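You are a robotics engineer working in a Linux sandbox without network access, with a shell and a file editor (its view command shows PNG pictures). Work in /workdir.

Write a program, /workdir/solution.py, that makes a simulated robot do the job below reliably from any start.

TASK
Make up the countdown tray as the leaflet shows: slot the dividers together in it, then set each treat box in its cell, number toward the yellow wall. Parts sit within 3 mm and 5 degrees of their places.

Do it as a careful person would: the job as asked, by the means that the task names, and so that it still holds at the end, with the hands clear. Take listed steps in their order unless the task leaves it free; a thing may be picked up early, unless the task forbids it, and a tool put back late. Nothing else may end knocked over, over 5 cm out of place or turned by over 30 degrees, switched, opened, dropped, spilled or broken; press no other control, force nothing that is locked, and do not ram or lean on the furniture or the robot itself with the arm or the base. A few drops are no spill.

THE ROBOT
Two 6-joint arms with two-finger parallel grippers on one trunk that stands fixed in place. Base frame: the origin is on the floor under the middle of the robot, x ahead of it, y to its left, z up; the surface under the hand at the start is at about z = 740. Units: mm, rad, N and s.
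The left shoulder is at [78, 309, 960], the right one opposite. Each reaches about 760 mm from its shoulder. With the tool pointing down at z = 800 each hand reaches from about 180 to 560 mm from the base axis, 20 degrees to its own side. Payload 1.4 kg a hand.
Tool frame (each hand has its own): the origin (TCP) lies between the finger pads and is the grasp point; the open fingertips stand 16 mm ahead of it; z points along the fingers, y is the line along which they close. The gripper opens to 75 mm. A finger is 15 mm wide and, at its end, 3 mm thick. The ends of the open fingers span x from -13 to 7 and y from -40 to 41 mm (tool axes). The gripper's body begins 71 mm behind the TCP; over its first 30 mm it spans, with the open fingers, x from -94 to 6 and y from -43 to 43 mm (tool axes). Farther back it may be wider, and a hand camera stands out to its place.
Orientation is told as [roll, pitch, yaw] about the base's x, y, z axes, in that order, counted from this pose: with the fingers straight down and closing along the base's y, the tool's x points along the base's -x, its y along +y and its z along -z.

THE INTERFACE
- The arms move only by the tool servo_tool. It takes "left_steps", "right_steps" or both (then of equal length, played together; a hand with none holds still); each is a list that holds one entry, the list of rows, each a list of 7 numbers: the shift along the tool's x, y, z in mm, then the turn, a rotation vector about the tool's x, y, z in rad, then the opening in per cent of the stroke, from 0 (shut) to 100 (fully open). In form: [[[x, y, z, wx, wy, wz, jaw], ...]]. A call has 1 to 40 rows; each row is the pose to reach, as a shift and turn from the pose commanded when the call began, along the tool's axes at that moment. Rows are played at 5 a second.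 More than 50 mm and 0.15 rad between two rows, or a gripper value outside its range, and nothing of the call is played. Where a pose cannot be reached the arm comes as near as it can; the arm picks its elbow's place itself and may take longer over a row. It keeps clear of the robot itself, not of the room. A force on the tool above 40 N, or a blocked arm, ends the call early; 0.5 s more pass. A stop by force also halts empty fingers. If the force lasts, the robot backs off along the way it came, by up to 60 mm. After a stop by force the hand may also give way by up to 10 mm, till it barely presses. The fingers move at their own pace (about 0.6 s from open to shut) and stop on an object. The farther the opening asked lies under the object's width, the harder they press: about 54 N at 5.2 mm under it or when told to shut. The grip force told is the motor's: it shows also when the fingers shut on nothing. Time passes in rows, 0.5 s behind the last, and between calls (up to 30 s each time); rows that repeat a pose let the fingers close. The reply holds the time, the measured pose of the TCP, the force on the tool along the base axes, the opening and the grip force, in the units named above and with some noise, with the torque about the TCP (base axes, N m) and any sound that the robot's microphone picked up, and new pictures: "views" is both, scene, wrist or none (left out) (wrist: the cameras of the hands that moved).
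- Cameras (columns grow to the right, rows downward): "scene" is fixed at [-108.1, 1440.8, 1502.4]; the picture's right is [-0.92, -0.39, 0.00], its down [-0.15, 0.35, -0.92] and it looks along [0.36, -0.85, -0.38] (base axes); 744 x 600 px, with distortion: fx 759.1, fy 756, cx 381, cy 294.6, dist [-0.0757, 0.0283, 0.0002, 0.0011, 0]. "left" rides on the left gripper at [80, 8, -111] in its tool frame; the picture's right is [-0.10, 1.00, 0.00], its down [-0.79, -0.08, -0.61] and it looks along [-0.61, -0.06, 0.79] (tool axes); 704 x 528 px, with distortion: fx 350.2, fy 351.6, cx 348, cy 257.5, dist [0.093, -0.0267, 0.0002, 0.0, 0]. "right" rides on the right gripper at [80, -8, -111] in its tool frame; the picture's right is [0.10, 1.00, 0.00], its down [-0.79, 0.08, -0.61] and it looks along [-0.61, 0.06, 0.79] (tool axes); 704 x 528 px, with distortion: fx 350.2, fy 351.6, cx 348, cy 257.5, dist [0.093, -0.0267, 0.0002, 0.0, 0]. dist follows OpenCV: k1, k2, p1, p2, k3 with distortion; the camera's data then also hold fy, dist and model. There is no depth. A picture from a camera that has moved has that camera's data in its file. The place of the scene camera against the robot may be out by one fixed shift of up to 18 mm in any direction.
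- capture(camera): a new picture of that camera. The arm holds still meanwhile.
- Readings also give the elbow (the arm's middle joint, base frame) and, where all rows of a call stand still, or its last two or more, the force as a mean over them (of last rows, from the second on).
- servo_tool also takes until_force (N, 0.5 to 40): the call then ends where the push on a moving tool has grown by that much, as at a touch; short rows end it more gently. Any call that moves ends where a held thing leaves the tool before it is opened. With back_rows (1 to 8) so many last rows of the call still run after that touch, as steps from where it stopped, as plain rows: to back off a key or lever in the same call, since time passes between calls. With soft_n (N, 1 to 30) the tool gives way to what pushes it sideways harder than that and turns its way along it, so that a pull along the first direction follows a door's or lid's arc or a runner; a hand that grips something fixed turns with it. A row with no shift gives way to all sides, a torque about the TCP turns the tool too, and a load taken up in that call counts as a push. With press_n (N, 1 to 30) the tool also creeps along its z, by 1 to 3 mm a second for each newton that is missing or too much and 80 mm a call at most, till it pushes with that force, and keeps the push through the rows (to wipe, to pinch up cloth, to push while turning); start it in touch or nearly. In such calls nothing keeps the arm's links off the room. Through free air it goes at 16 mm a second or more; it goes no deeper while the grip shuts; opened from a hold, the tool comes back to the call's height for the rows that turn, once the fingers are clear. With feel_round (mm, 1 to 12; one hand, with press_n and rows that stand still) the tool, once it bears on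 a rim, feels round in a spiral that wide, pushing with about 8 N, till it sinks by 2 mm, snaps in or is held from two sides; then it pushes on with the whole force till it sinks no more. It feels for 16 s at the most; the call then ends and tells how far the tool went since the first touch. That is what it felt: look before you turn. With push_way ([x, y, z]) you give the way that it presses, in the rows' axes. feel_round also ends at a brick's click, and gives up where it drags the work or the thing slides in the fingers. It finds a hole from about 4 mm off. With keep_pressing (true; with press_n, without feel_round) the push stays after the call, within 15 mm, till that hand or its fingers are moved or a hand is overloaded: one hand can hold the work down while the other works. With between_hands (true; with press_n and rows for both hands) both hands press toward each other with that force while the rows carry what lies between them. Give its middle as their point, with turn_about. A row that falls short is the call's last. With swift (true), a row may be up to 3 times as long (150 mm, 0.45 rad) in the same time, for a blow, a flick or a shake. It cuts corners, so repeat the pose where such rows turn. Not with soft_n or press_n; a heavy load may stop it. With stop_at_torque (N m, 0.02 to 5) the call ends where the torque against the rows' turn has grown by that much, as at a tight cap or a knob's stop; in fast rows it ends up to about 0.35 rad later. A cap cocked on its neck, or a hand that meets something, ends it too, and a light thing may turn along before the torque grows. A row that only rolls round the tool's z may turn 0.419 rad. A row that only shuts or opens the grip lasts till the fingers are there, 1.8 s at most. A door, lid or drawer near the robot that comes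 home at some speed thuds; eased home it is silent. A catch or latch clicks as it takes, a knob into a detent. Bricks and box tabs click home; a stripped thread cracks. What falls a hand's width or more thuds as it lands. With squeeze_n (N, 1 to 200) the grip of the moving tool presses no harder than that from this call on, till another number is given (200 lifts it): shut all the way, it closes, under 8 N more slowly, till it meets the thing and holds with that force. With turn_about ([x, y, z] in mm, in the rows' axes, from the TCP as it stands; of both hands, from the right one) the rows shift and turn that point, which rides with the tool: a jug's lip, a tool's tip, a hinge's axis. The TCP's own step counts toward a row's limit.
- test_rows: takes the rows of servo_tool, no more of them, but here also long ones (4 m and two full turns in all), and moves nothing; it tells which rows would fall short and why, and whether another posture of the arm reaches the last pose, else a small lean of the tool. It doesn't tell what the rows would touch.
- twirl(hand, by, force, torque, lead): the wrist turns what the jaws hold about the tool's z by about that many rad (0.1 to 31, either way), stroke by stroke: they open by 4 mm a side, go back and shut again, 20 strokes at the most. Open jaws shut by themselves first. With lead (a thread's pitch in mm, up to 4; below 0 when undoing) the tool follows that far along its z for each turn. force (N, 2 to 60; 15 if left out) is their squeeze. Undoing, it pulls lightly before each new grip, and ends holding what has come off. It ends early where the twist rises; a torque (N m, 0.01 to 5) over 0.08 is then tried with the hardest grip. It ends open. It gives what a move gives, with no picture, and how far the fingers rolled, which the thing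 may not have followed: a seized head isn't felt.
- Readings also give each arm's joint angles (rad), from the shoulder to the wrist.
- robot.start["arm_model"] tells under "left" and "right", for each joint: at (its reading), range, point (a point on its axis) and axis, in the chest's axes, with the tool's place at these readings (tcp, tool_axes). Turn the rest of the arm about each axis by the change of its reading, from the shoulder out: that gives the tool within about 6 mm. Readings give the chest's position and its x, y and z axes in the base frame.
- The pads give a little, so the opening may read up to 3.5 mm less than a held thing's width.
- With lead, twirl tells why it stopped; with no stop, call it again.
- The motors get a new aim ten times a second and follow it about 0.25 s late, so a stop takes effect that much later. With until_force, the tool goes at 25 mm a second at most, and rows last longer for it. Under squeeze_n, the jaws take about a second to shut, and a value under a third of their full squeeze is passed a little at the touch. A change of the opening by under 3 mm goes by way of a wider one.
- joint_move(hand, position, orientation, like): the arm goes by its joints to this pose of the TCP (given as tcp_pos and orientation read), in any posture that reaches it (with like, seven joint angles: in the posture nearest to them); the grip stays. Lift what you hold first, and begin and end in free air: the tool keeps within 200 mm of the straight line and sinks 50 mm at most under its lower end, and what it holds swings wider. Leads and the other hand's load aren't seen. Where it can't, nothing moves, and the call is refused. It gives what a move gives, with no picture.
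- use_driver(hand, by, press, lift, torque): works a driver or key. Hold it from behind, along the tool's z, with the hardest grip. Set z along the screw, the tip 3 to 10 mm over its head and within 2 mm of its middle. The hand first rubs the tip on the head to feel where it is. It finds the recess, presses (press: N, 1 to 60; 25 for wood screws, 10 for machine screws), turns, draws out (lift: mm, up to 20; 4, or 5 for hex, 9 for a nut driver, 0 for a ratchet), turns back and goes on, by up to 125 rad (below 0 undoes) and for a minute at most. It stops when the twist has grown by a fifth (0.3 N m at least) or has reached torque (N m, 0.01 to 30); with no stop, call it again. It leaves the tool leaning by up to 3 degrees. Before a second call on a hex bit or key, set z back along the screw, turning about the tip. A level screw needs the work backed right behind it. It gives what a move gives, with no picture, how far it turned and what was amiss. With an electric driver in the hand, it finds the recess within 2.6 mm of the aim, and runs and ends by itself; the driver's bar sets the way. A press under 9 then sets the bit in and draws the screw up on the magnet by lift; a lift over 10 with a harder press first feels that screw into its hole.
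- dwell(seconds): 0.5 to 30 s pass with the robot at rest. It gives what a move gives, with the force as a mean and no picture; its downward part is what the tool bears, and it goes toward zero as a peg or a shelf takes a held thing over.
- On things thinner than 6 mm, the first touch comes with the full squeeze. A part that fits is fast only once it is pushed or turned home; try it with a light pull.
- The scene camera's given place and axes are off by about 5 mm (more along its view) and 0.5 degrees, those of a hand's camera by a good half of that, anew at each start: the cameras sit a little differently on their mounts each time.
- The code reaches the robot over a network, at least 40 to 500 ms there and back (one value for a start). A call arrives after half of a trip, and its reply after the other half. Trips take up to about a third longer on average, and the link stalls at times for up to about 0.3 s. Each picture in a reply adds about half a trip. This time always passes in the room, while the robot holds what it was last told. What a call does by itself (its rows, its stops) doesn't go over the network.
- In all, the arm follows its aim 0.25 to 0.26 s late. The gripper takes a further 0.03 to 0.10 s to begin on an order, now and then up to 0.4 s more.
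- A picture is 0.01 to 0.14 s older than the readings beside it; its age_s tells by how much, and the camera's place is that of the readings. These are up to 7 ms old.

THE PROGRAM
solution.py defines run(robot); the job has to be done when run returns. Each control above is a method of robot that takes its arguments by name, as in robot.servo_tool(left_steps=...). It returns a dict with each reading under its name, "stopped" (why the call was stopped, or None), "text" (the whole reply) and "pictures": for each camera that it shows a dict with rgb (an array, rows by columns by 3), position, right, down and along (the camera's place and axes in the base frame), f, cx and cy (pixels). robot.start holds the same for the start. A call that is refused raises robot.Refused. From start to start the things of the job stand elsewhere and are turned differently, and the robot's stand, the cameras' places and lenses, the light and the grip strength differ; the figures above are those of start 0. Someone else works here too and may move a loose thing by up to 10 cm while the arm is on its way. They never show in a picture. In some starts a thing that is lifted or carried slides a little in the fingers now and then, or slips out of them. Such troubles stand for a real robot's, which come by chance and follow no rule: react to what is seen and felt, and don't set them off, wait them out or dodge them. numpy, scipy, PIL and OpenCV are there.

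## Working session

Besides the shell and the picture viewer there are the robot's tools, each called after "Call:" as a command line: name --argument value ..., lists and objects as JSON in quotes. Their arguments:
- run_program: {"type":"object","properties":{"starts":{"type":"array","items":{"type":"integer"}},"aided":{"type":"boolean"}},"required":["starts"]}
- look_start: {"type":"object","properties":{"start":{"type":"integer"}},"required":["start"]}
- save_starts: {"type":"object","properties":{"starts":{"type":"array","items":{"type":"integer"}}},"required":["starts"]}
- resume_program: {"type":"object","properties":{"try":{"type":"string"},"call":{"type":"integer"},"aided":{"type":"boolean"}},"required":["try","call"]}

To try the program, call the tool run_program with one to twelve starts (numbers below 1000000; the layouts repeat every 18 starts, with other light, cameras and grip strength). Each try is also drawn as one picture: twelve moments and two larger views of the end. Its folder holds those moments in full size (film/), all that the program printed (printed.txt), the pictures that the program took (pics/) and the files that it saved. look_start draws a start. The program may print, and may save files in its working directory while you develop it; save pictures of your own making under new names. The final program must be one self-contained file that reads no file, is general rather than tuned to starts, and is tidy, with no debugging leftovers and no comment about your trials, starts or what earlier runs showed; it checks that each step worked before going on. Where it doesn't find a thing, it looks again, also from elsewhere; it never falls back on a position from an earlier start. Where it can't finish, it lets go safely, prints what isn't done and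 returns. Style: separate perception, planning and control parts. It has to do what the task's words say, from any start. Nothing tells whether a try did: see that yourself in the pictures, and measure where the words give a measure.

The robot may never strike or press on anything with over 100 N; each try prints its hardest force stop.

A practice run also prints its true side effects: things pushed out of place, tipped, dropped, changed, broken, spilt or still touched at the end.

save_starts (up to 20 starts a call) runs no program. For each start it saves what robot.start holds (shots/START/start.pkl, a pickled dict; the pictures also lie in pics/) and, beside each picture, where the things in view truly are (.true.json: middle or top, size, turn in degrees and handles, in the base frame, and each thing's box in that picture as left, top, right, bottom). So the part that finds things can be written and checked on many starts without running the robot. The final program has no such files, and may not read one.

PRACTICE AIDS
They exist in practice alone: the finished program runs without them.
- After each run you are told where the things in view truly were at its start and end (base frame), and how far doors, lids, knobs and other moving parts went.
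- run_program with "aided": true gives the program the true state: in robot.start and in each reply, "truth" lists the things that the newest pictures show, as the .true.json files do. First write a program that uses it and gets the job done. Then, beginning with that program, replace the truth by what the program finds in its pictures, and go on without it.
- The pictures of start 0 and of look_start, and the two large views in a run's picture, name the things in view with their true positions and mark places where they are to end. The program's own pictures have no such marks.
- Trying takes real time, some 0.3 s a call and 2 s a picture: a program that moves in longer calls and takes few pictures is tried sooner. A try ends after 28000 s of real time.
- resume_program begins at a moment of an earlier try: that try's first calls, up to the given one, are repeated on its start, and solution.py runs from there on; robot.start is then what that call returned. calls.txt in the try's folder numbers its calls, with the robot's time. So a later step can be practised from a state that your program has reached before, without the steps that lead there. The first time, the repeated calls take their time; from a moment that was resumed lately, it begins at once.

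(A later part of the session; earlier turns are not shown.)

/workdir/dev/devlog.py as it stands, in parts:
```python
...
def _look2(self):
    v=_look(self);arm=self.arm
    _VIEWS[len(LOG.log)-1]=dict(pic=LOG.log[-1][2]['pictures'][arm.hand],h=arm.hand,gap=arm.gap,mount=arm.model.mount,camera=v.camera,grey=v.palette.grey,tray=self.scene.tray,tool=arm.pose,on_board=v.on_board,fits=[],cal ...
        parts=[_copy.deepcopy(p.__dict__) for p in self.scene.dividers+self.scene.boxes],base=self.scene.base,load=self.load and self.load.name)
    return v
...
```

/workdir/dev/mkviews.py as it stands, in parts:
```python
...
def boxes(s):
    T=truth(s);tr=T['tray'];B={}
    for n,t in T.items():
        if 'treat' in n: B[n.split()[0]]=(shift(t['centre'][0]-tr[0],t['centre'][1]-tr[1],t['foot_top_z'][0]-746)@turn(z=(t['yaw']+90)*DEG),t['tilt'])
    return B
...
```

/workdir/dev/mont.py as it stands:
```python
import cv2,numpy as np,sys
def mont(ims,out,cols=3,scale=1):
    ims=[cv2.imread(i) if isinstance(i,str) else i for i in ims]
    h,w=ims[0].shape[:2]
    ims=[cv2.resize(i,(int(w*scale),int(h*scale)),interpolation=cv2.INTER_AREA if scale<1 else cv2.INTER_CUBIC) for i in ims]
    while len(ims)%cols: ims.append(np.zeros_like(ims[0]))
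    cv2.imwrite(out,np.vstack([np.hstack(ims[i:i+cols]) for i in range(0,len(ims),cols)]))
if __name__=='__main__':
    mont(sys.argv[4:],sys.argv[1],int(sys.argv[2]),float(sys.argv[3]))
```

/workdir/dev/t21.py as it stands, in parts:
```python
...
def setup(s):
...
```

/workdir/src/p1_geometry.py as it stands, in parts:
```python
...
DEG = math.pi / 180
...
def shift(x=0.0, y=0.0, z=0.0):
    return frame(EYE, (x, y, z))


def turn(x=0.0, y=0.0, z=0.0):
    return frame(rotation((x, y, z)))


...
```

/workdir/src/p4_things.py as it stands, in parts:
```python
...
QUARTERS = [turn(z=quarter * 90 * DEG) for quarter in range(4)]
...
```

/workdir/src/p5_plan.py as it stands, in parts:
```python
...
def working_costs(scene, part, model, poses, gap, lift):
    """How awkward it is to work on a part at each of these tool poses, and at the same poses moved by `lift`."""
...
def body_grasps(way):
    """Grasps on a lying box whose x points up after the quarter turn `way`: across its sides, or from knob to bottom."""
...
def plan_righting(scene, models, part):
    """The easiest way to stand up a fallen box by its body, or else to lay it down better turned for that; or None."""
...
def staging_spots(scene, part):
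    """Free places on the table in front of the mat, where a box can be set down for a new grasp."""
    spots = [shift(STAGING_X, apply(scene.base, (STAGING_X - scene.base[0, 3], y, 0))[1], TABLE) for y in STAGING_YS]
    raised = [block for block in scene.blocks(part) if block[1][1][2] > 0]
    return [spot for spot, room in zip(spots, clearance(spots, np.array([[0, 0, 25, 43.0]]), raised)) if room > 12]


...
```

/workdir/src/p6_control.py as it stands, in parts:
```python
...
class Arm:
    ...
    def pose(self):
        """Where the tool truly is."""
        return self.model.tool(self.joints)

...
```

Call:
run_program --starts '[110,111]' --aided true

```text
start 110: the program crashed; ended at 1098 s after 479 calls; force stops 0; side effects: none; picture: runs/014_start110/film.png
truly, at the start (base frame, mm): black divider middle [530.0, 120.0, 760.0], turned 0.0 degrees; purple divider middle [530.0, 162.0, 760.0], turned 0.0 degrees; black divider middle [530.0, 204.0, 760.0], turned 0.0 degrees; purple divider middle [530.0, 246.0, 760.0], turned 0.0 degrees; orange treat box middle [578.0, -521.0, 769.0], turned -162.0 degrees; white treat box middle [500.0, 422.0, 769.0], turned 77.0 degrees; green treat box middle [462.0, -233.0, 775.0], turned 153.0 degrees; purple treat box middle [688.0, -425.0, 775.0], turned 76.0 degrees; yellow treat box middle [404.0, 365.0, 772.0], turned 40.0 degrees; red treat box middle [661.0, -244.0, 775.0], turned -32.0 degrees; teal treat box middle [542.0, -148.0, 775.0], turned -57.0 degrees; pink treat box middle [676.0, 370.0, 772.0], turned 84.0 degrees; black treat box middle [461.0, -335.0, 775.0], turned -30.0 degrees
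truly, at the end (base frame, mm): purple divider middle [529.0, -31.0, 764.0], turned 0.0 degrees; black divider middle [503.0, -4.0, 764.0], turned -90.0 degrees; purple divider middle [529.0, 23.0, 764.0], turned 0.0 degrees; orange treat box middle [689.0, -45.0, 769.0], turned -126.0 degrees; white treat box middle [580.0, -2.0, 779.0], turned -89.0 degrees; green treat box middle [581.0, -59.0, 779.0], turned -90.0 degrees; purple treat box middle [529.0, 50.0, 779.0], turned -90.0 degrees; yellow treat box middle [530.0, -5.0, 779.0], turned -90.0 degrees; red treat box middle [528.0, -59.0, 779.0], turned -90.0 degrees; teal treat box middle [475.0, 48.0, 779.0], turned -90.0 degrees; pink treat box middle [477.0, -5.0, 779.0], turned -90.0 degrees; black treat box middle [476.0, -58.0, 779.0], turned -90.0 degrees
 1.     1.96 289.     0.67]
[462 t1047]    found [183.02 -56.39  22.52] [-0.81  0.58  0.03] False
The orange treat box: it is out of reach.
[462 t1047] SETBACK it is out of reach
[462 t1047] orange treat box
[462 t1047] SEARCH orange treat box [183.02 -56.39  22.52]
[464 t1053] STUDY [183.03 -56.42  22.55] [-0.82  0.58  0.02]
[466 t1057]    study [165.06 -43.63  23.1 ] [-0.82  0.58  0.03] True 121 71 [  0.64   1.     2.08 289.     0.68]
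[466 t1057]    found [183.04 -56.29  22.54] [-0.82  0.58  0.03] False
The orange treat box: it is out of reach.
[466 t1057] SETBACK it is out of reach
[466 t1057] orange treat box
[466 t1057] SEARCH orange treat box [183.04 -56.29  22.54]
[468 t1063] STUDY [183.02 -56.34  22.59] [-0.82  0.58  0.02]
[470 t1068]    study [165.24 -43.63  23.08] [-0.81  0.58  0.02] True 116 60 [  0.64   1.     2.09 289.     0.67]
[470 t1068]    found [183.15 -56.39  22.53] [-0.81  0.58  0.02] False
The orange treat box: it is out of reach.
[470 t1068] SETBACK it is out of reach
[470 t1068] orange treat box
[470 t1068] SEARCH orange treat box [183.15 -56.39  22.53]
[472 t1074] STUDY [183.21 -56.34  22.43] [-0.82  0.58  0.02]
[474 t1078]    study [165.28 -43.63  23.  ] [-0.81  0.58  0.03] True 117 61 [  0.64   1.     2.01 289.     0.67]
[474 t1078]    found [183.21 -56.37  22.45] [-0.81  0.58  0.03] False
The orange treat box: it is out of reach.
[474 t1078] SETBACK it is out of reach
[474 t1078] orange treat box
[474 t1078] SEARCH orange treat box [183.21 -56.37  22.45]
[476 t1085] STUDY [183.01 -56.4   22.55] [-0.82  0.58  0.03]
[478 t1089]    study [165.22 -43.62  23.06] [-0.81  0.58  0.03] True 115 64 [  0.65   1.     2.07 289.     0.67]
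[478 t1089]    found [183.14 -56.36  22.47] [-0.81  0.58  0.03] False
The orange treat box: it is out of reach.
[478 t1089] SETBACK it is out of reach
Not in place: orange treat box.
Traceback (most recent call last):
  File "solution.py", line 2181, in run
    _pk.dump((LOG.log,_VIEWS),open('log.pkl','wb'));print('real',round(_time.time()-LOG.t0),'cpu',round(_time.process_time()),'calls',len(LOG.log),'pics',sum(e[0]=='capture' for e in LOG.log))
    ~~~~~~~~^^^^^^^^^^^^^^^^^^^^^^^^^^^^^^^^^^^^^^^
_pickle.PicklingError: Can't pickle <class '<run_path>.Grip'>: import of module '<run_path>' failed

start 111: the program crashed; ended at 2948 s after 1012 calls; force stops 0; side effects: cd box9 broken; cd box3 broken; picture: runs/014_start111/film.png
truly, at the start (base frame, mm): black divider middle [480.0, 70.0, 760.0], turned 0.0 degrees; purple divider middle [480.0, 112.0, 760.0], turned 0.0 degrees; black divider middle [480.0, 154.0, 760.0], turned 0.0 degrees; purple divider middle [480.0, 196.0, 760.0], turned 0.0 degrees; orange treat box middle [473.0, -559.0, 769.0], turned -165.0 degrees; white treat box middle [500.0, 288.0, 775.0], turned -54.0 degrees; green treat box middle [603.0, -315.0, 775.0], turned -45.0 degrees; purple treat box middle [371.0, -252.0, 775.0], turned -115.0 degrees; yellow treat box middle [281.0, 211.0, 769.0], turned 165.0 degrees; red treat box middle [333.0, -460.0, 772.0], turned -47.0 degrees; teal treat box middle [636.0, -555.0, 769.0], turned -85.0 degrees; pink treat box middle [631.0, 166.0, 775.0], turned -7.0 degrees; black treat box middle [644.0, -187.0, 775.0], turned -76.0 degrees; countdown tray middle [480.0, -55.0, 762.0], turned -90.0 degrees; countdown project board middle [515.0, -105.0, 747.0],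 turned -90.0 degrees
truly, at the end (base frame, mm): black divider middle [515.0, -56.0, 764.0], turned 90.0 degrees; purple divider middle [488.0, -83.0, 764.0], turned 0.0 degrees; black divider middle [461.0, -56.0, 764.0], turned -90.0 degrees; purple divider middle [488.0, -29.0, 764.0], turned 0.0 degrees; orange treat box middle [540.0, -4.0, 779.0], turned -89.0 degrees; white treat box middle [541.0, -56.0, 779.0], turned -89.0 degrees; green treat box middle [542.0, -108.0, 779.0], turned -90.0 degrees; purple treat box middle [616.0, -45.0, 769.0], turned 75.0 degrees; yellow treat box middle [487.0, -55.0, 779.0], turned -89.0 degrees; red treat box middle [486.0, -109.0, 779.0], turned -89.0 degrees; teal treat box middle [433.0, -5.0, 779.0], turned -90.0 degrees; pink treat box middle [434.0, -57.0, 779.0], turned -90.0 degrees; black treat box middle [435.0, -111.0, 779.0], turned -90.0 degrees
 [127.52 -19.72  22.85] [0.26 0.96 0.06]
[989 t2868] STUDY [132.49  22.55  28.81] [-0.23 -0.97 -0.02]
[991 t2874]    study [133.41   1.93  23.54] [-0.26 -0.96 -0.06] False 93 55 [  0.59  -0.79   0.09 289.     0.91]
[993 t2881]    found [139.13  23.13  24.89] [-0.26 -0.96 -0.06] False
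The purple treat box: it is out of reach.
[993 t2881] SETBACK it is out of reach
[993 t2881] purple treat box
[993 t2881] SEARCH purple treat box [139.13  23.13  24.89]
[995 t2888] STUDY [127.1  -20.15  23.63] [0.26 0.97 0.05]
[997 t2894]    study [133.2    1.39  24.3 ] [0.26 0.96 0.06] True 111 74 [  0.52  -0.31   0.29 289.     1.  ]
[997 t2894]    found [127.52 -19.83  23.03] [0.26 0.96 0.06] False
The purple treat box: it is out of reach.
[997 t2894] SETBACK it is out of reach
[997 t2894] purple treat box
[997 t2894] SEARCH purple treat box [127.52 -19.83  23.03]
[999 t2901] STUDY [127.47 -19.76  22.89] [0.26 0.96 0.06]
[1001 t2908] STUDY [133.84  22.59  27.89] [-0.24 -0.97 -0.02]
[1003 t2914]    study [133.16   1.41  24.27] [0.25 0.97 0.06] True 108 75 [  0.5   -0.31   0.25 289.     1.  ]
[1003 t2914]    found [127.57 -19.83  23.  ] [0.25 0.97 0.06] False
The purple treat box: it is out of reach.
[1003 t2914] SETBACK it is out of reach
[1003 t2914] purple treat box
[1003 t2914] SEARCH purple treat box [127.57 -19.83  23.  ]
[1005 t2921] STUDY [127.68 -19.59  22.71] [0.26 0.96 0.06]
[1007 t2928] STUDY [133.24  22.53  28.56] [-0.23 -0.97 -0.03]
[1009 t2933]    study [133.42   1.93  23.56] [-0.26 -0.96 -0.06] False 97 76 [  0.59  -0.83   0.02 289.     0.93]
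[1011 t2939]    study [128.77   1.81  26.2 ] [-0.24 -0.97 -0.02] False 85 71 [  0.14   0.11   0.63 289.     0.78]
[1011 t2939]    found [134.12  23.15  26.68] [-0.24 -0.97 -0.02] False
The purple treat box: it is out of reach.
[1011 t2939] SETBACK it is out of reach
Not in place: purple treat box.
Traceback (most recent call last):
  File "solution.py", line 2181, in run
    _pk.dump((LOG.log,_VIEWS),open('log.pkl','wb'));print('real',round(_time.time()-LOG.t0),'cpu',round(_time.process_time()),'calls',len(LOG.log),'pics',sum(e[0]=='capture' for e in LOG.log))
    ~~~~~~~~^^^^^^^^^^^^^^^^^^^^^^^^^^^^^^^^^^^^^^^
_pickle.PicklingError: Can't pickle <class '<run_path>.Grip'>: import of module '<run_path>' failed
```

```bash
cd /workdir && sed -i 's/parts=\[_copy.deepcopy(p.__dict__) for/parts=[_copy.deepcopy({k:x for k,x in p.__dict__.items() if k!="grip"}) for/' dev/devlog.py; for r in 110 111; do echo == $r; grep -v "look\|approach\|settle\|feet\|held\|  box \|near\|far \|rack\|gripped\|mount\|study\|STUDY\|SEARCH\|divider\|treat box$\|(array\|set down" runs/014_start$r/debug.txt | cut -c1-130 | tr -s ' ' | awk '{k=$2 $3 $4 $5; if(k!=p) print; p=k}' | head -$([ $r = 110 ] && echo 62 || echo 135) | paste - - ; done
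```

```text
== 110
 18 plan left 3.4 pitch 38	 22 gap 2.2
 36 plan left 1.5 pitch 20	 40 gap 2.2
 56 plan left 1.8 pitch 28	 60 gap 2.2
 75 plan left 1.3 pitch 20	 79 gap 2.2
 94 plan right 2.1 pitch 32 False	 100 gap 13.3
 100 DROP green treat box [ 119.17 -149.12] [-0.41 0.51 0.76]	 104 SETBACK dropped on purpose
 109 found [ 125.79 -171.77 -0.04] [-0. 0. 1.] False	 109 plan right 2.4 pitch 40 False
 115 gap 13.3	 118 missed
 128 seated green shown 1.00 sup 1.19 col 1.00 knob 1.00 [-1.47 1.92 1.07 -0.03 -0.3 0.18]	 128 plan left 3.3 pitch 40 False
 135 gap 13.3	 135 DROP white treat box [119.67 176.95] [0.08 0.83 0.56]
 139 SETBACK dropped on purpose	 148 found [114.1 156.83 0.02] [-0.01 0.01 1. ] False
 148 plan left 3.0 pitch 40 False	 154 gap 13.3
 164 seated white shown 1.00 sup 1.62 col 1.00 knob 0.91 [-0.25 0.47 0.16 -0.45 -0.1 -0.21]	 164 plan right 2.4 pitch 40 False
 167 MOVED orange treat box [47.77 40.62 0.6 0.01 -0.09 0.11]	 167 plan right 2.5 pitch 40 False
 169 SETBACK it is not where it was seen	 171 found [ 105. -549.78 -5.87] [0. 0. 1.] False
 171 plan right 2.8 pitch 40 False	 177 gap 13.3
 177 DROP orange treat box [ 44.57 -27.11] [ 0.05 -0.3 0.95]	 181 SETBACK dropped on purpose
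 188 found [ 92.19 -19.89 0.03] [-0. -0. 1.] False	 188 plan right 3.4 pitch 48 False
 190 SETBACK it is not where it was seen	 194 found [183.48 -36.99 -4.53] [ 0.03 -0.02 1. ] False
 194 plan right 5.2 pitch 61 [[ 0. 0. 1. ]	 [-179.11 140.51 -6. ]]
 196 MOVED orange treat box [-11.73 -1.42 4.53 -2.45 -0.81 -0.96]	 196 SETBACK it is out of reach
 202 found [177.89 -27.03 -3.29] [-0. -0.04 1. ] False	 202 SETBACK it is out of reach
 208 found [182.04 -55.12 23.91] [-0.82 0.58 0.03] False	 208 SETBACK it is out of reach
 210 found [176.28 -35.83 -1.7 ] [ 0.04 -0.04 1. ] False	 210 plan right 5.9 pitch 61 [[ 0. 0. 1. ]
 [-179.11 140.51 -6. ]]	 212 MOVED orange treat box [ -3.87 0.65 1.23 -3.4 4.76 176.07]
 212 plan right 6.9 pitch 61 [[ 0. 0. 1. ]	 [-159.87 219.35 -6. ]]
 214 MOVED orange treat box [ 0.95 0.15 -0.27 -0.58 -0.18 -89.22]	 214 SETBACK it is out of reach
 214 plan right 2.4 pitch 32 False	 220 gap 13.7
 220 DROP red treat box [-162.94 149.92] [ 0.66 -0.4 0.63]	 224 SETBACK dropped on purpose
 230 found [-176.78 172.38 -6.13] [-0. 0. 1.] False	 230 plan right 1.5 pitch 24 False
 237 gap 13.3	 247 seated red shown 1.00 sup 1.19 col 1.00 knob 1.00 [-1.24 -1.31 -0.39 0.61 -0.58 0.2 ]
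== 111
 18 plan right 1.7 pitch 20	 22 gap 2.0
 37 plan left 1.2 pitch 15	 42 gap 2.0
 58 plan left 1.7 pitch 25	 62 gap 2.0
 77 plan left 1.1 pitch 15	 81 gap 2.0
 94 plan right 1.3 pitch 24 False	 101 gap 13.3
 101 DROP green treat box [ 43.94 -140.07] [-0.65 -0.42 0.64]	 105 SETBACK dropped on purpose
 110 found [ 63.85 -131.75 -0.04] [-0. 0. 1.] False	 110 plan right 0.9 pitch 16 False
 114 gap 13.3	 121 found [ 91.19 -126.83 0.06] [-0. -0. 1.] False
 121 plan right 1.3 pitch 24 False	 126 gap 13.3
 134 seated green shown 1.00 sup 1.75 col 1.00 knob 1.00 [-0.12 0.73 0.29 -0.25 0.13 -0.16]	 134 plan left 1.8 pitch 32 False
 141 gap 13.3	 141 DROP white treat box [ 86.55 -235.38] [-0.26 0.86 0.43]
 145 SETBACK dropped on purpose	 151 found [ 97.06 -246.77 0.02] [-0.01 0. 1. ] False
 151 plan right 1.3 pitch 24 False	 157 gap 13.3
 166 seated white shown 1.00 sup 1.28 col 1.00 knob 0.83 [-0.48 0.4 -0.23 -0.41 -0.42 0.01]	 166 plan right 1.5 pitch 32 False
 172 gap 13.3	 172 DROP orange treat box [-82.42 26.43] [-0.22 0.05 0.98]
 176 SETBACK dropped on purpose	 183 found [-81.52 33.2 -0. ] [-0. 0. 1.] False
 183 plan left 1.6 pitch 24 False	 186 SETBACK it is not where it was seen
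 191 found [-82.24 24.9 0. ] [-0.01 0. 1. ] False	 191 plan left 3.8 pitch 8 [[ 0. 0. 1. ]
 [-173.75 106.57 -6. ]]	 194 SETBACK it is not where it was seen
 199 found [-80.46 23.89 32.6 ] [0. 0.03 1. ] False	 199 plan left 1.7 pitch 32 False
 202 fallen shown 1.00 sup 1.24 col 1.00 [-0.29 1.74 -0.52 1.51 -0.11 -0.07]	 202 MOVED orange treat box [ 28.85 -18.32 -29.98 3.47 -2.63 2.47]
 202 plan left 1.7 pitch 32 False	 204 fallen shown 1.00 sup 0.24 col 0.83 [-5.26 0.76 -3.63 0.67 -0.59 -0.52]
 204 SETBACK it is not where it was seen	 209 found [-82.11 24.8 0.01] [-0.01 0. 1. ] False
 209 plan left 3.8 pitch 0 [[ 0. 0. 1. ]	 [-176.13 108.4 -6. ]]
 212 SETBACK it is not where it was seen	 217 found [-80.51 23.87 32.41] [0. 0.03 1. ] False
 217 plan right 1.7 pitch 32 False	 219 fallen shown 0.95 sup 1.29 col 1.00 [-0.48 1.32 -0.25 1.82 -0.16 -0.37]
 222 gap 13.3	 231 seated orange shown 1.00 sup 1.69 col 1.00 knob 1.00 [-0.41 -0.09 -0.54 0.08 -0.06 -0.07]
 231 plan right 1.0 pitch 8 False	 236 gap 13.3
 236 DROP red treat box [ -20.22 -172.33] [ 0.14 -0.76 0.63]	 240 SETBACK dropped on purpose
 245 found [ -14.33 -154.79 -0.13] [-0. 0. 1.] False	 245 plan right 1.0 pitch 8 False
 251 gap 13.3	 259 seated red shown 1.00 sup 1.17 col 1.00 knob 1.00 [ 0.49 0.4 0.43 -0.32 0.16 -0.61]
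 259 plan left 2.1 pitch 24 False	 265 gap 13.3
 265 DROP yellow treat box [21.97 56.19] [-0.08 -0.06 1. ]	 269 SETBACK dropped on purpose
 277 found [18.16 53.84 39.02] [-1. 0. 0.01] False	 277 SETBACK it is out of reach
 289 found [17.27 53.79 38.63] [-1. 0. 0.04] False	 289 SETBACK it is out of reach
 300 found [17.2 53.87 38.69] [-1. 0. 0.04] False	 300 SETBACK it is out of reach
 313 found [18.26 53.82 38.93] [-1. 0. 0.01] False	 313 SETBACK it is out of reach
 324 found [17.25 53.92 38.62] [-1. 0. 0.04] False	 324 SETBACK it is out of reach
 329 found [18.02 53.78 39.09] [-1. 0. 0.01] False	 329 SETBACK it is out of reach
 329 plan right 1.2 pitch 16 False	 334 gap 13.3
 334 DROP purple treat box [ 76.02 -203.3 ] [-0.07 -0.65 0.75]	 338 SETBACK dropped on purpose
 343 found [ 80.42 -184.69 -0.06] [-0. 0. 1.] False	 343 plan right 1.2 pitch 16 False
 347 gap 13.3	 350 missed
 353 SHIFTED [-0.48 -0.11 1.6 -0.28 8.82 0.9 ]	 354 missed
 355 SEEK TRAY	 361 SHIFTED [-1.24 -0.01 1.91 0.38 18.39 1. ]
 361 SEEK TRAY	 367 SHIFTED [-1.17 -0.17 2. 0.12 18.36 1.1 ]
 368 missed	 370 SHIFTED [-1.28 -0.09 2.08 0.28 18.78 1.05]
 370 SEEK TRAY	 376 SHIFTED [-1.34 0.02 2.13 0.46 19.02 0.92]
 377 missed	 379 SHIFTED [ 2.59 -0.42 2.03 -2.62 11.26 2.02]
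 379 SEEK TRAY	 385 SHIFTED [ 2.5 -0.44 1.78 -2.59 11.79 1.88]
 386 missed	 388 SHIFTED [ 2.79 -0.42 1.81 -2.74 11.65 1.88]
 388 SEEK TRAY	 394 SHIFTED [ 2.55 -0.37 1.61 -2.85 11.23 1.8 ]
 398 TRAY JUMP [67.85 2.25] 85	 401 plan right 1.8 pitch 32 False
 403 MOVED purple treat box [-7.56 -8.44 -0.11 -0. -0.07 -1.01]	 403 plan right 1.8 pitch 32 False
 409 gap 13.3	 411 SEEK TRAY
 415 TRAY JUMP [90.11 2.31] 138	 418 missed
 420 SHIFTED [ 0.39 -0.43 2.03 2.64 14.8 5.35]	 420 SEEK TRAY
 426 SHIFTED [ 0.33 -0.39 2.11 2.97 15. 5.44]	 427 missed
 428 SEEK TRAY	 441 missed
 443 SEEK TRAY	 450 missed
 452 SEEK TRAY	 459 missed
 461 SHIFTED [ 3.15 -0.25 0.82 2.26 2.6 1.54]	 461 SEEK TRAY
 468 missed	 470 SEEK TRAY
 477 missed	 478 SETBACK it does not enter its cell
 485 plan right 2.7 pitch 32 False	 487 TRAY JUMP [66.18 3.36] 64
 487 MOVED purple treat box [-15.16 -0.92 0.07 0.05 0.14 -5.47]	 487 plan right 2.4 pitch 32 False
 493 gap 13.3	 495 SEEK TRAY
 499 TRAY JUMP [89.78 3.48] 136	
```

```bash
cd /workdir && grep -l "CALL" runs/*/printed.txt | while read f; do grep -H "CALL" $f | grep -v "None \[\]" | cut -c1-170 | head -4; done | sed 's/runs\///; s/\/printed.txt//' | head -40
```

```text
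009_start66:[148 t369]    CALL stopped in row 7 (left hand): the held thing left the tool; the commanded pose is now the measured one []
010_start55:[128 t288]    CALL stopped in row 10 (right hand): the held thing left the tool; the commanded pose is now the measured one []
010_start60:[148 t354]    CALL stopped in row 16 (right hand): the arm was blocked; the commanded pose is now the measured one []
010_start60:[213 t508]    CALL stopped in row 17 (right hand): the arm was blocked; the commanded pose is now the measured one []
010_start60:[283 t678]    CALL stopped in row 17 (right hand): the force on the tool passed its limit at 40 N (the readings are from after the stop); the
011_start72:[125 t312]    CALL stopped in row 2 (right hand): the held thing left the tool; the commanded pose is now the measured one []
011_start80:[240 t598]    CALL stopped in row 13 (right hand): the held thing left the tool; the commanded pose is now the measured one []
014_start110:[298 t701]    CALL stopped in row 14 (right hand): the held thing left the tool; the commanded pose is now the measured one []
014_start111:[115 t297]    CALL stopped in row 7 (right hand): the held thing left the tool; the commanded pose is now the measured one []
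014_start111:[672 t1909]    CALL stopped in row 14 (right hand): the held thing left the tool; the commanded pose is now the measured one []
014_start111:[683 t1930]    CALL stopped in row 8 (right hand): the held thing left the tool; the commanded pose is now the measured one []
014_start111:[743 t2080]    CALL None ['heard: crack']
```

```bash
cd /workdir && cat > dev/t51.py <<'E'
exec(open('/workdir/dev/t21.py').read().split("if __name__")[0])
sc,models,tr=setup(3)
for p in sc.dividers+sc.boxes[:4]: p.seated=True
p=sc.boxes[4]
for q in QUARTERS:
    p.pose=shift(18.16,53.84,39.02)@turn(y=-90*DEG)@q
    way=max(QUARTERS,key=lambda way:(p.pose@way)[2,0]);G=body_grasps(way)
    print(plan_righting(sc,models,p) is not None,[np.isfinite(working_costs(sc,p,m,[p.pose@g for g in G],75,shift(z=30))).sum() for m in models.values()],len(staging_spots(sc,p)))
E
python dev/t51.py; ls runs/014_start111/; ls runs/014_start111/pics | wc -l
```

```text
True [np.int64(4), np.int64(4)] 8
True [np.int64(4), np.int64(4)] 8
True [np.int64(4), np.int64(4)] 8
True [np.int64(4), np.int64(4)] 8
calls.txt
debug.txt
film
film.png
log.pkl
pics
printed.txt
solution.py
624
```

```bash
cd /workdir && ls runs/014_start111/pics | sed -n '120,160p' | grep png | tr '\n' ' '; grep -n "capture" runs/014_start111/calls.txt | awk -F: '{print NR, $2}' | awk '$2>=268 && $2<=278' | cut -c1-80; sed -n '1,3p' runs/014_start111/calls.txt | cut -c1-200; awk '$1>=700 && $1<=760' runs/014_start111/debug.txt | grep -v "look\|approach" | cut -c1-130 | tail -22
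```

```text
153_right.png 159_right.png 166_right.png 169_left.png 185_right.png 187_right.png 194_right.png 201_right.png 204_right.png 218_right.png 220_right.png 224_left.png 227_right.png 229_right.png 233_left.png 236_right.png 238_right.png 242_left.png 244_left.png 247_right.png 249_right.png 62 274 731.5 s capture
63 277 745.0 s capture
1 1.0 s joint_move
2 2.8 s servo_tool
3 3.2 s capture
 718   plan left 1.8 pitch 24 False
 721    box shown 1.00 sup 1.12 col 1.00 knob 0.99 lead 2.84 [ 0.27 -0.63 -0.18 -0.22 -0.19  0.22]
 725    gap 13.3
 725 DROP pink treat box [ 31.95 -65.77] [-0.14  0.15  0.98]
 729 SETBACK dropped on purpose
 729 pink treat box
 732 SEARCH pink treat box [ 39.48 -63.42   0.  ]
 735 STUDY [ 63.36 -85.02  23.95] [-0.12 -0.99  0.02]
 737    study [  61.19 -107.59   24.14] [-0.11 -0.99  0.01] True 86 75 [  0.66   0.94   3.03 289.     0.73]
 737    found [ 63.67 -85.73  23.91] [-0.11 -0.99  0.01] False
 737   plan right 1.7 pitch -45 [[   0.      0.      1.  ]
 739    fallen shown 1.00 sup 0.89 col 1.00 [-0.3  -0.52  0.13 -0.06  0.06 -0.5 ]
 743    CALL None ['heard: crack']
 743    ODD ['heard: crack']
 743    gap 41.5
 747    set down [-3.18 -5.57  2.78]
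 749   plan right 0.8 pitch 8 False
 751    box shown 1.00 sup 0.83 col 1.00 knob 0.59 lead 1.48 [-2.   -6.63 -0.1   0.14 -0.08 -0.43]
 755    gap 12.6
 757    held 55 57 [-0.72  0.9   0.96 -1.02  0.36  2.28]
 758       box [-4.15 -2.69 15.41 -0.71  0.9   0.07]
 759       box [-3.91 -3.16 -0.71 -0.45  0.89  0.02]
```

```bash
cd /workdir && python - <<'E'
import cv2,glob,sys
sys.path.insert(0,'dev')
from mont import mont
ims=[]
for r,ids in (('111',(274,277,183,199)),('110',(188,194,202,208))):
    for i in ids:
        f=glob.glob(f'runs/014_start{r}/pics/{i:03d}_*.png')
        if not f: print('no',r,i);continue
        im=cv2.imread(f[0])[:380].copy();cv2.putText(im,f'{r}:{i}',(3,14),0,.5,(0,0,255),1);ims.append(im)
mont(ims,'pics/a.png',3,0.8)
E
ls runs/014_start111/pics | grep png | sed -n '36,66p' | tr '\n' ' '
```

```text
no 111 274
no 111 277
no 111 183
no 111 199
no 110 188
no 110 194
1050_right.png 1052_right.png 1054_right.png 1056_right.png 1058_right.png 1060_right.png 1062_right.png 1064_right.png 1066_right.png 1068_right.png 106_left.png 1070_right.png 1072_right.png 1074_right.png 1076_right.png 1078_right.png 1080_right.png 1082_right.png 110_left.png 120_left.png 124_right.png 139_right.png 141_right.png 151_right.png 153_right.png 159_right.png 166_right.png 169_left.png 185_right.png 187_right.png 194_right.png 
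```

```bash
cd /workdir && ls runs/014_start111/pics/*.png | xargs -n1 basename | sort -n | sed -n '58,68p' | tr '\n' ' '; echo; ls runs/014_start111/pics/*.png | wc -l; grep -c capture runs/014_start111/calls.txt; cat runs/014_start111/pics/$(ls runs/014_start111/pics | sort -n | grep json | sed -n 64p) | head -c 600
```

```text
273_right.png 276_right.png 288_right.png 290_right.png 297_right.png 303_right.png 307_left.png 319_left.png 323_right.png 326_left.png 329_right.png 
312
309
{"position": [351.6, 313.6, 927.6], "right": [0.8015, -0.5929, 0.077], "down": [-0.3568, -0.3709, 0.8574], "along": [-0.4798, -0.7147, -0.5088], "f": 350.2, "cx": 348.0, "cy": 257.5, "fy": 351.6, "dist": [0.093, -0.0267, 0.0002, 0.0, 0], "model": "radial", "age_s": 0.045}
```

```bash
cd /workdir && cat > dev/pic2.py <<'E'
import cv2,glob,sys,os
sys.path.insert(0,'/workdir/dev')
from mont import mont
ims=[]
for a in sys.argv[1:]:
    r,i=a.split(':');d=glob.glob('/workdir/runs/'+r+'*')[0]
    P=sorted(glob.glob(d+'/pics/*.png'),key=lambda f:int(os.path.basename(f).split('_')[0]))[3:]
    C=[int(l.split()[0]) for l in open(d+'/calls.txt') if 'capture' in l]
    im=cv2.imread(P[C.index(int(i))])[:380].copy();cv2.putText(im,a,(3,14),0,.5,(0,0,255),1);ims.append(im)
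mont(ims,'/workdir/pics/a.png',3,0.8)
E
python dev/pic2.py 014_start111:274 014_start111:277 014_start111:183 014_start110:188 014_start110:194 014_start110:208
```

```text
(no output)
```

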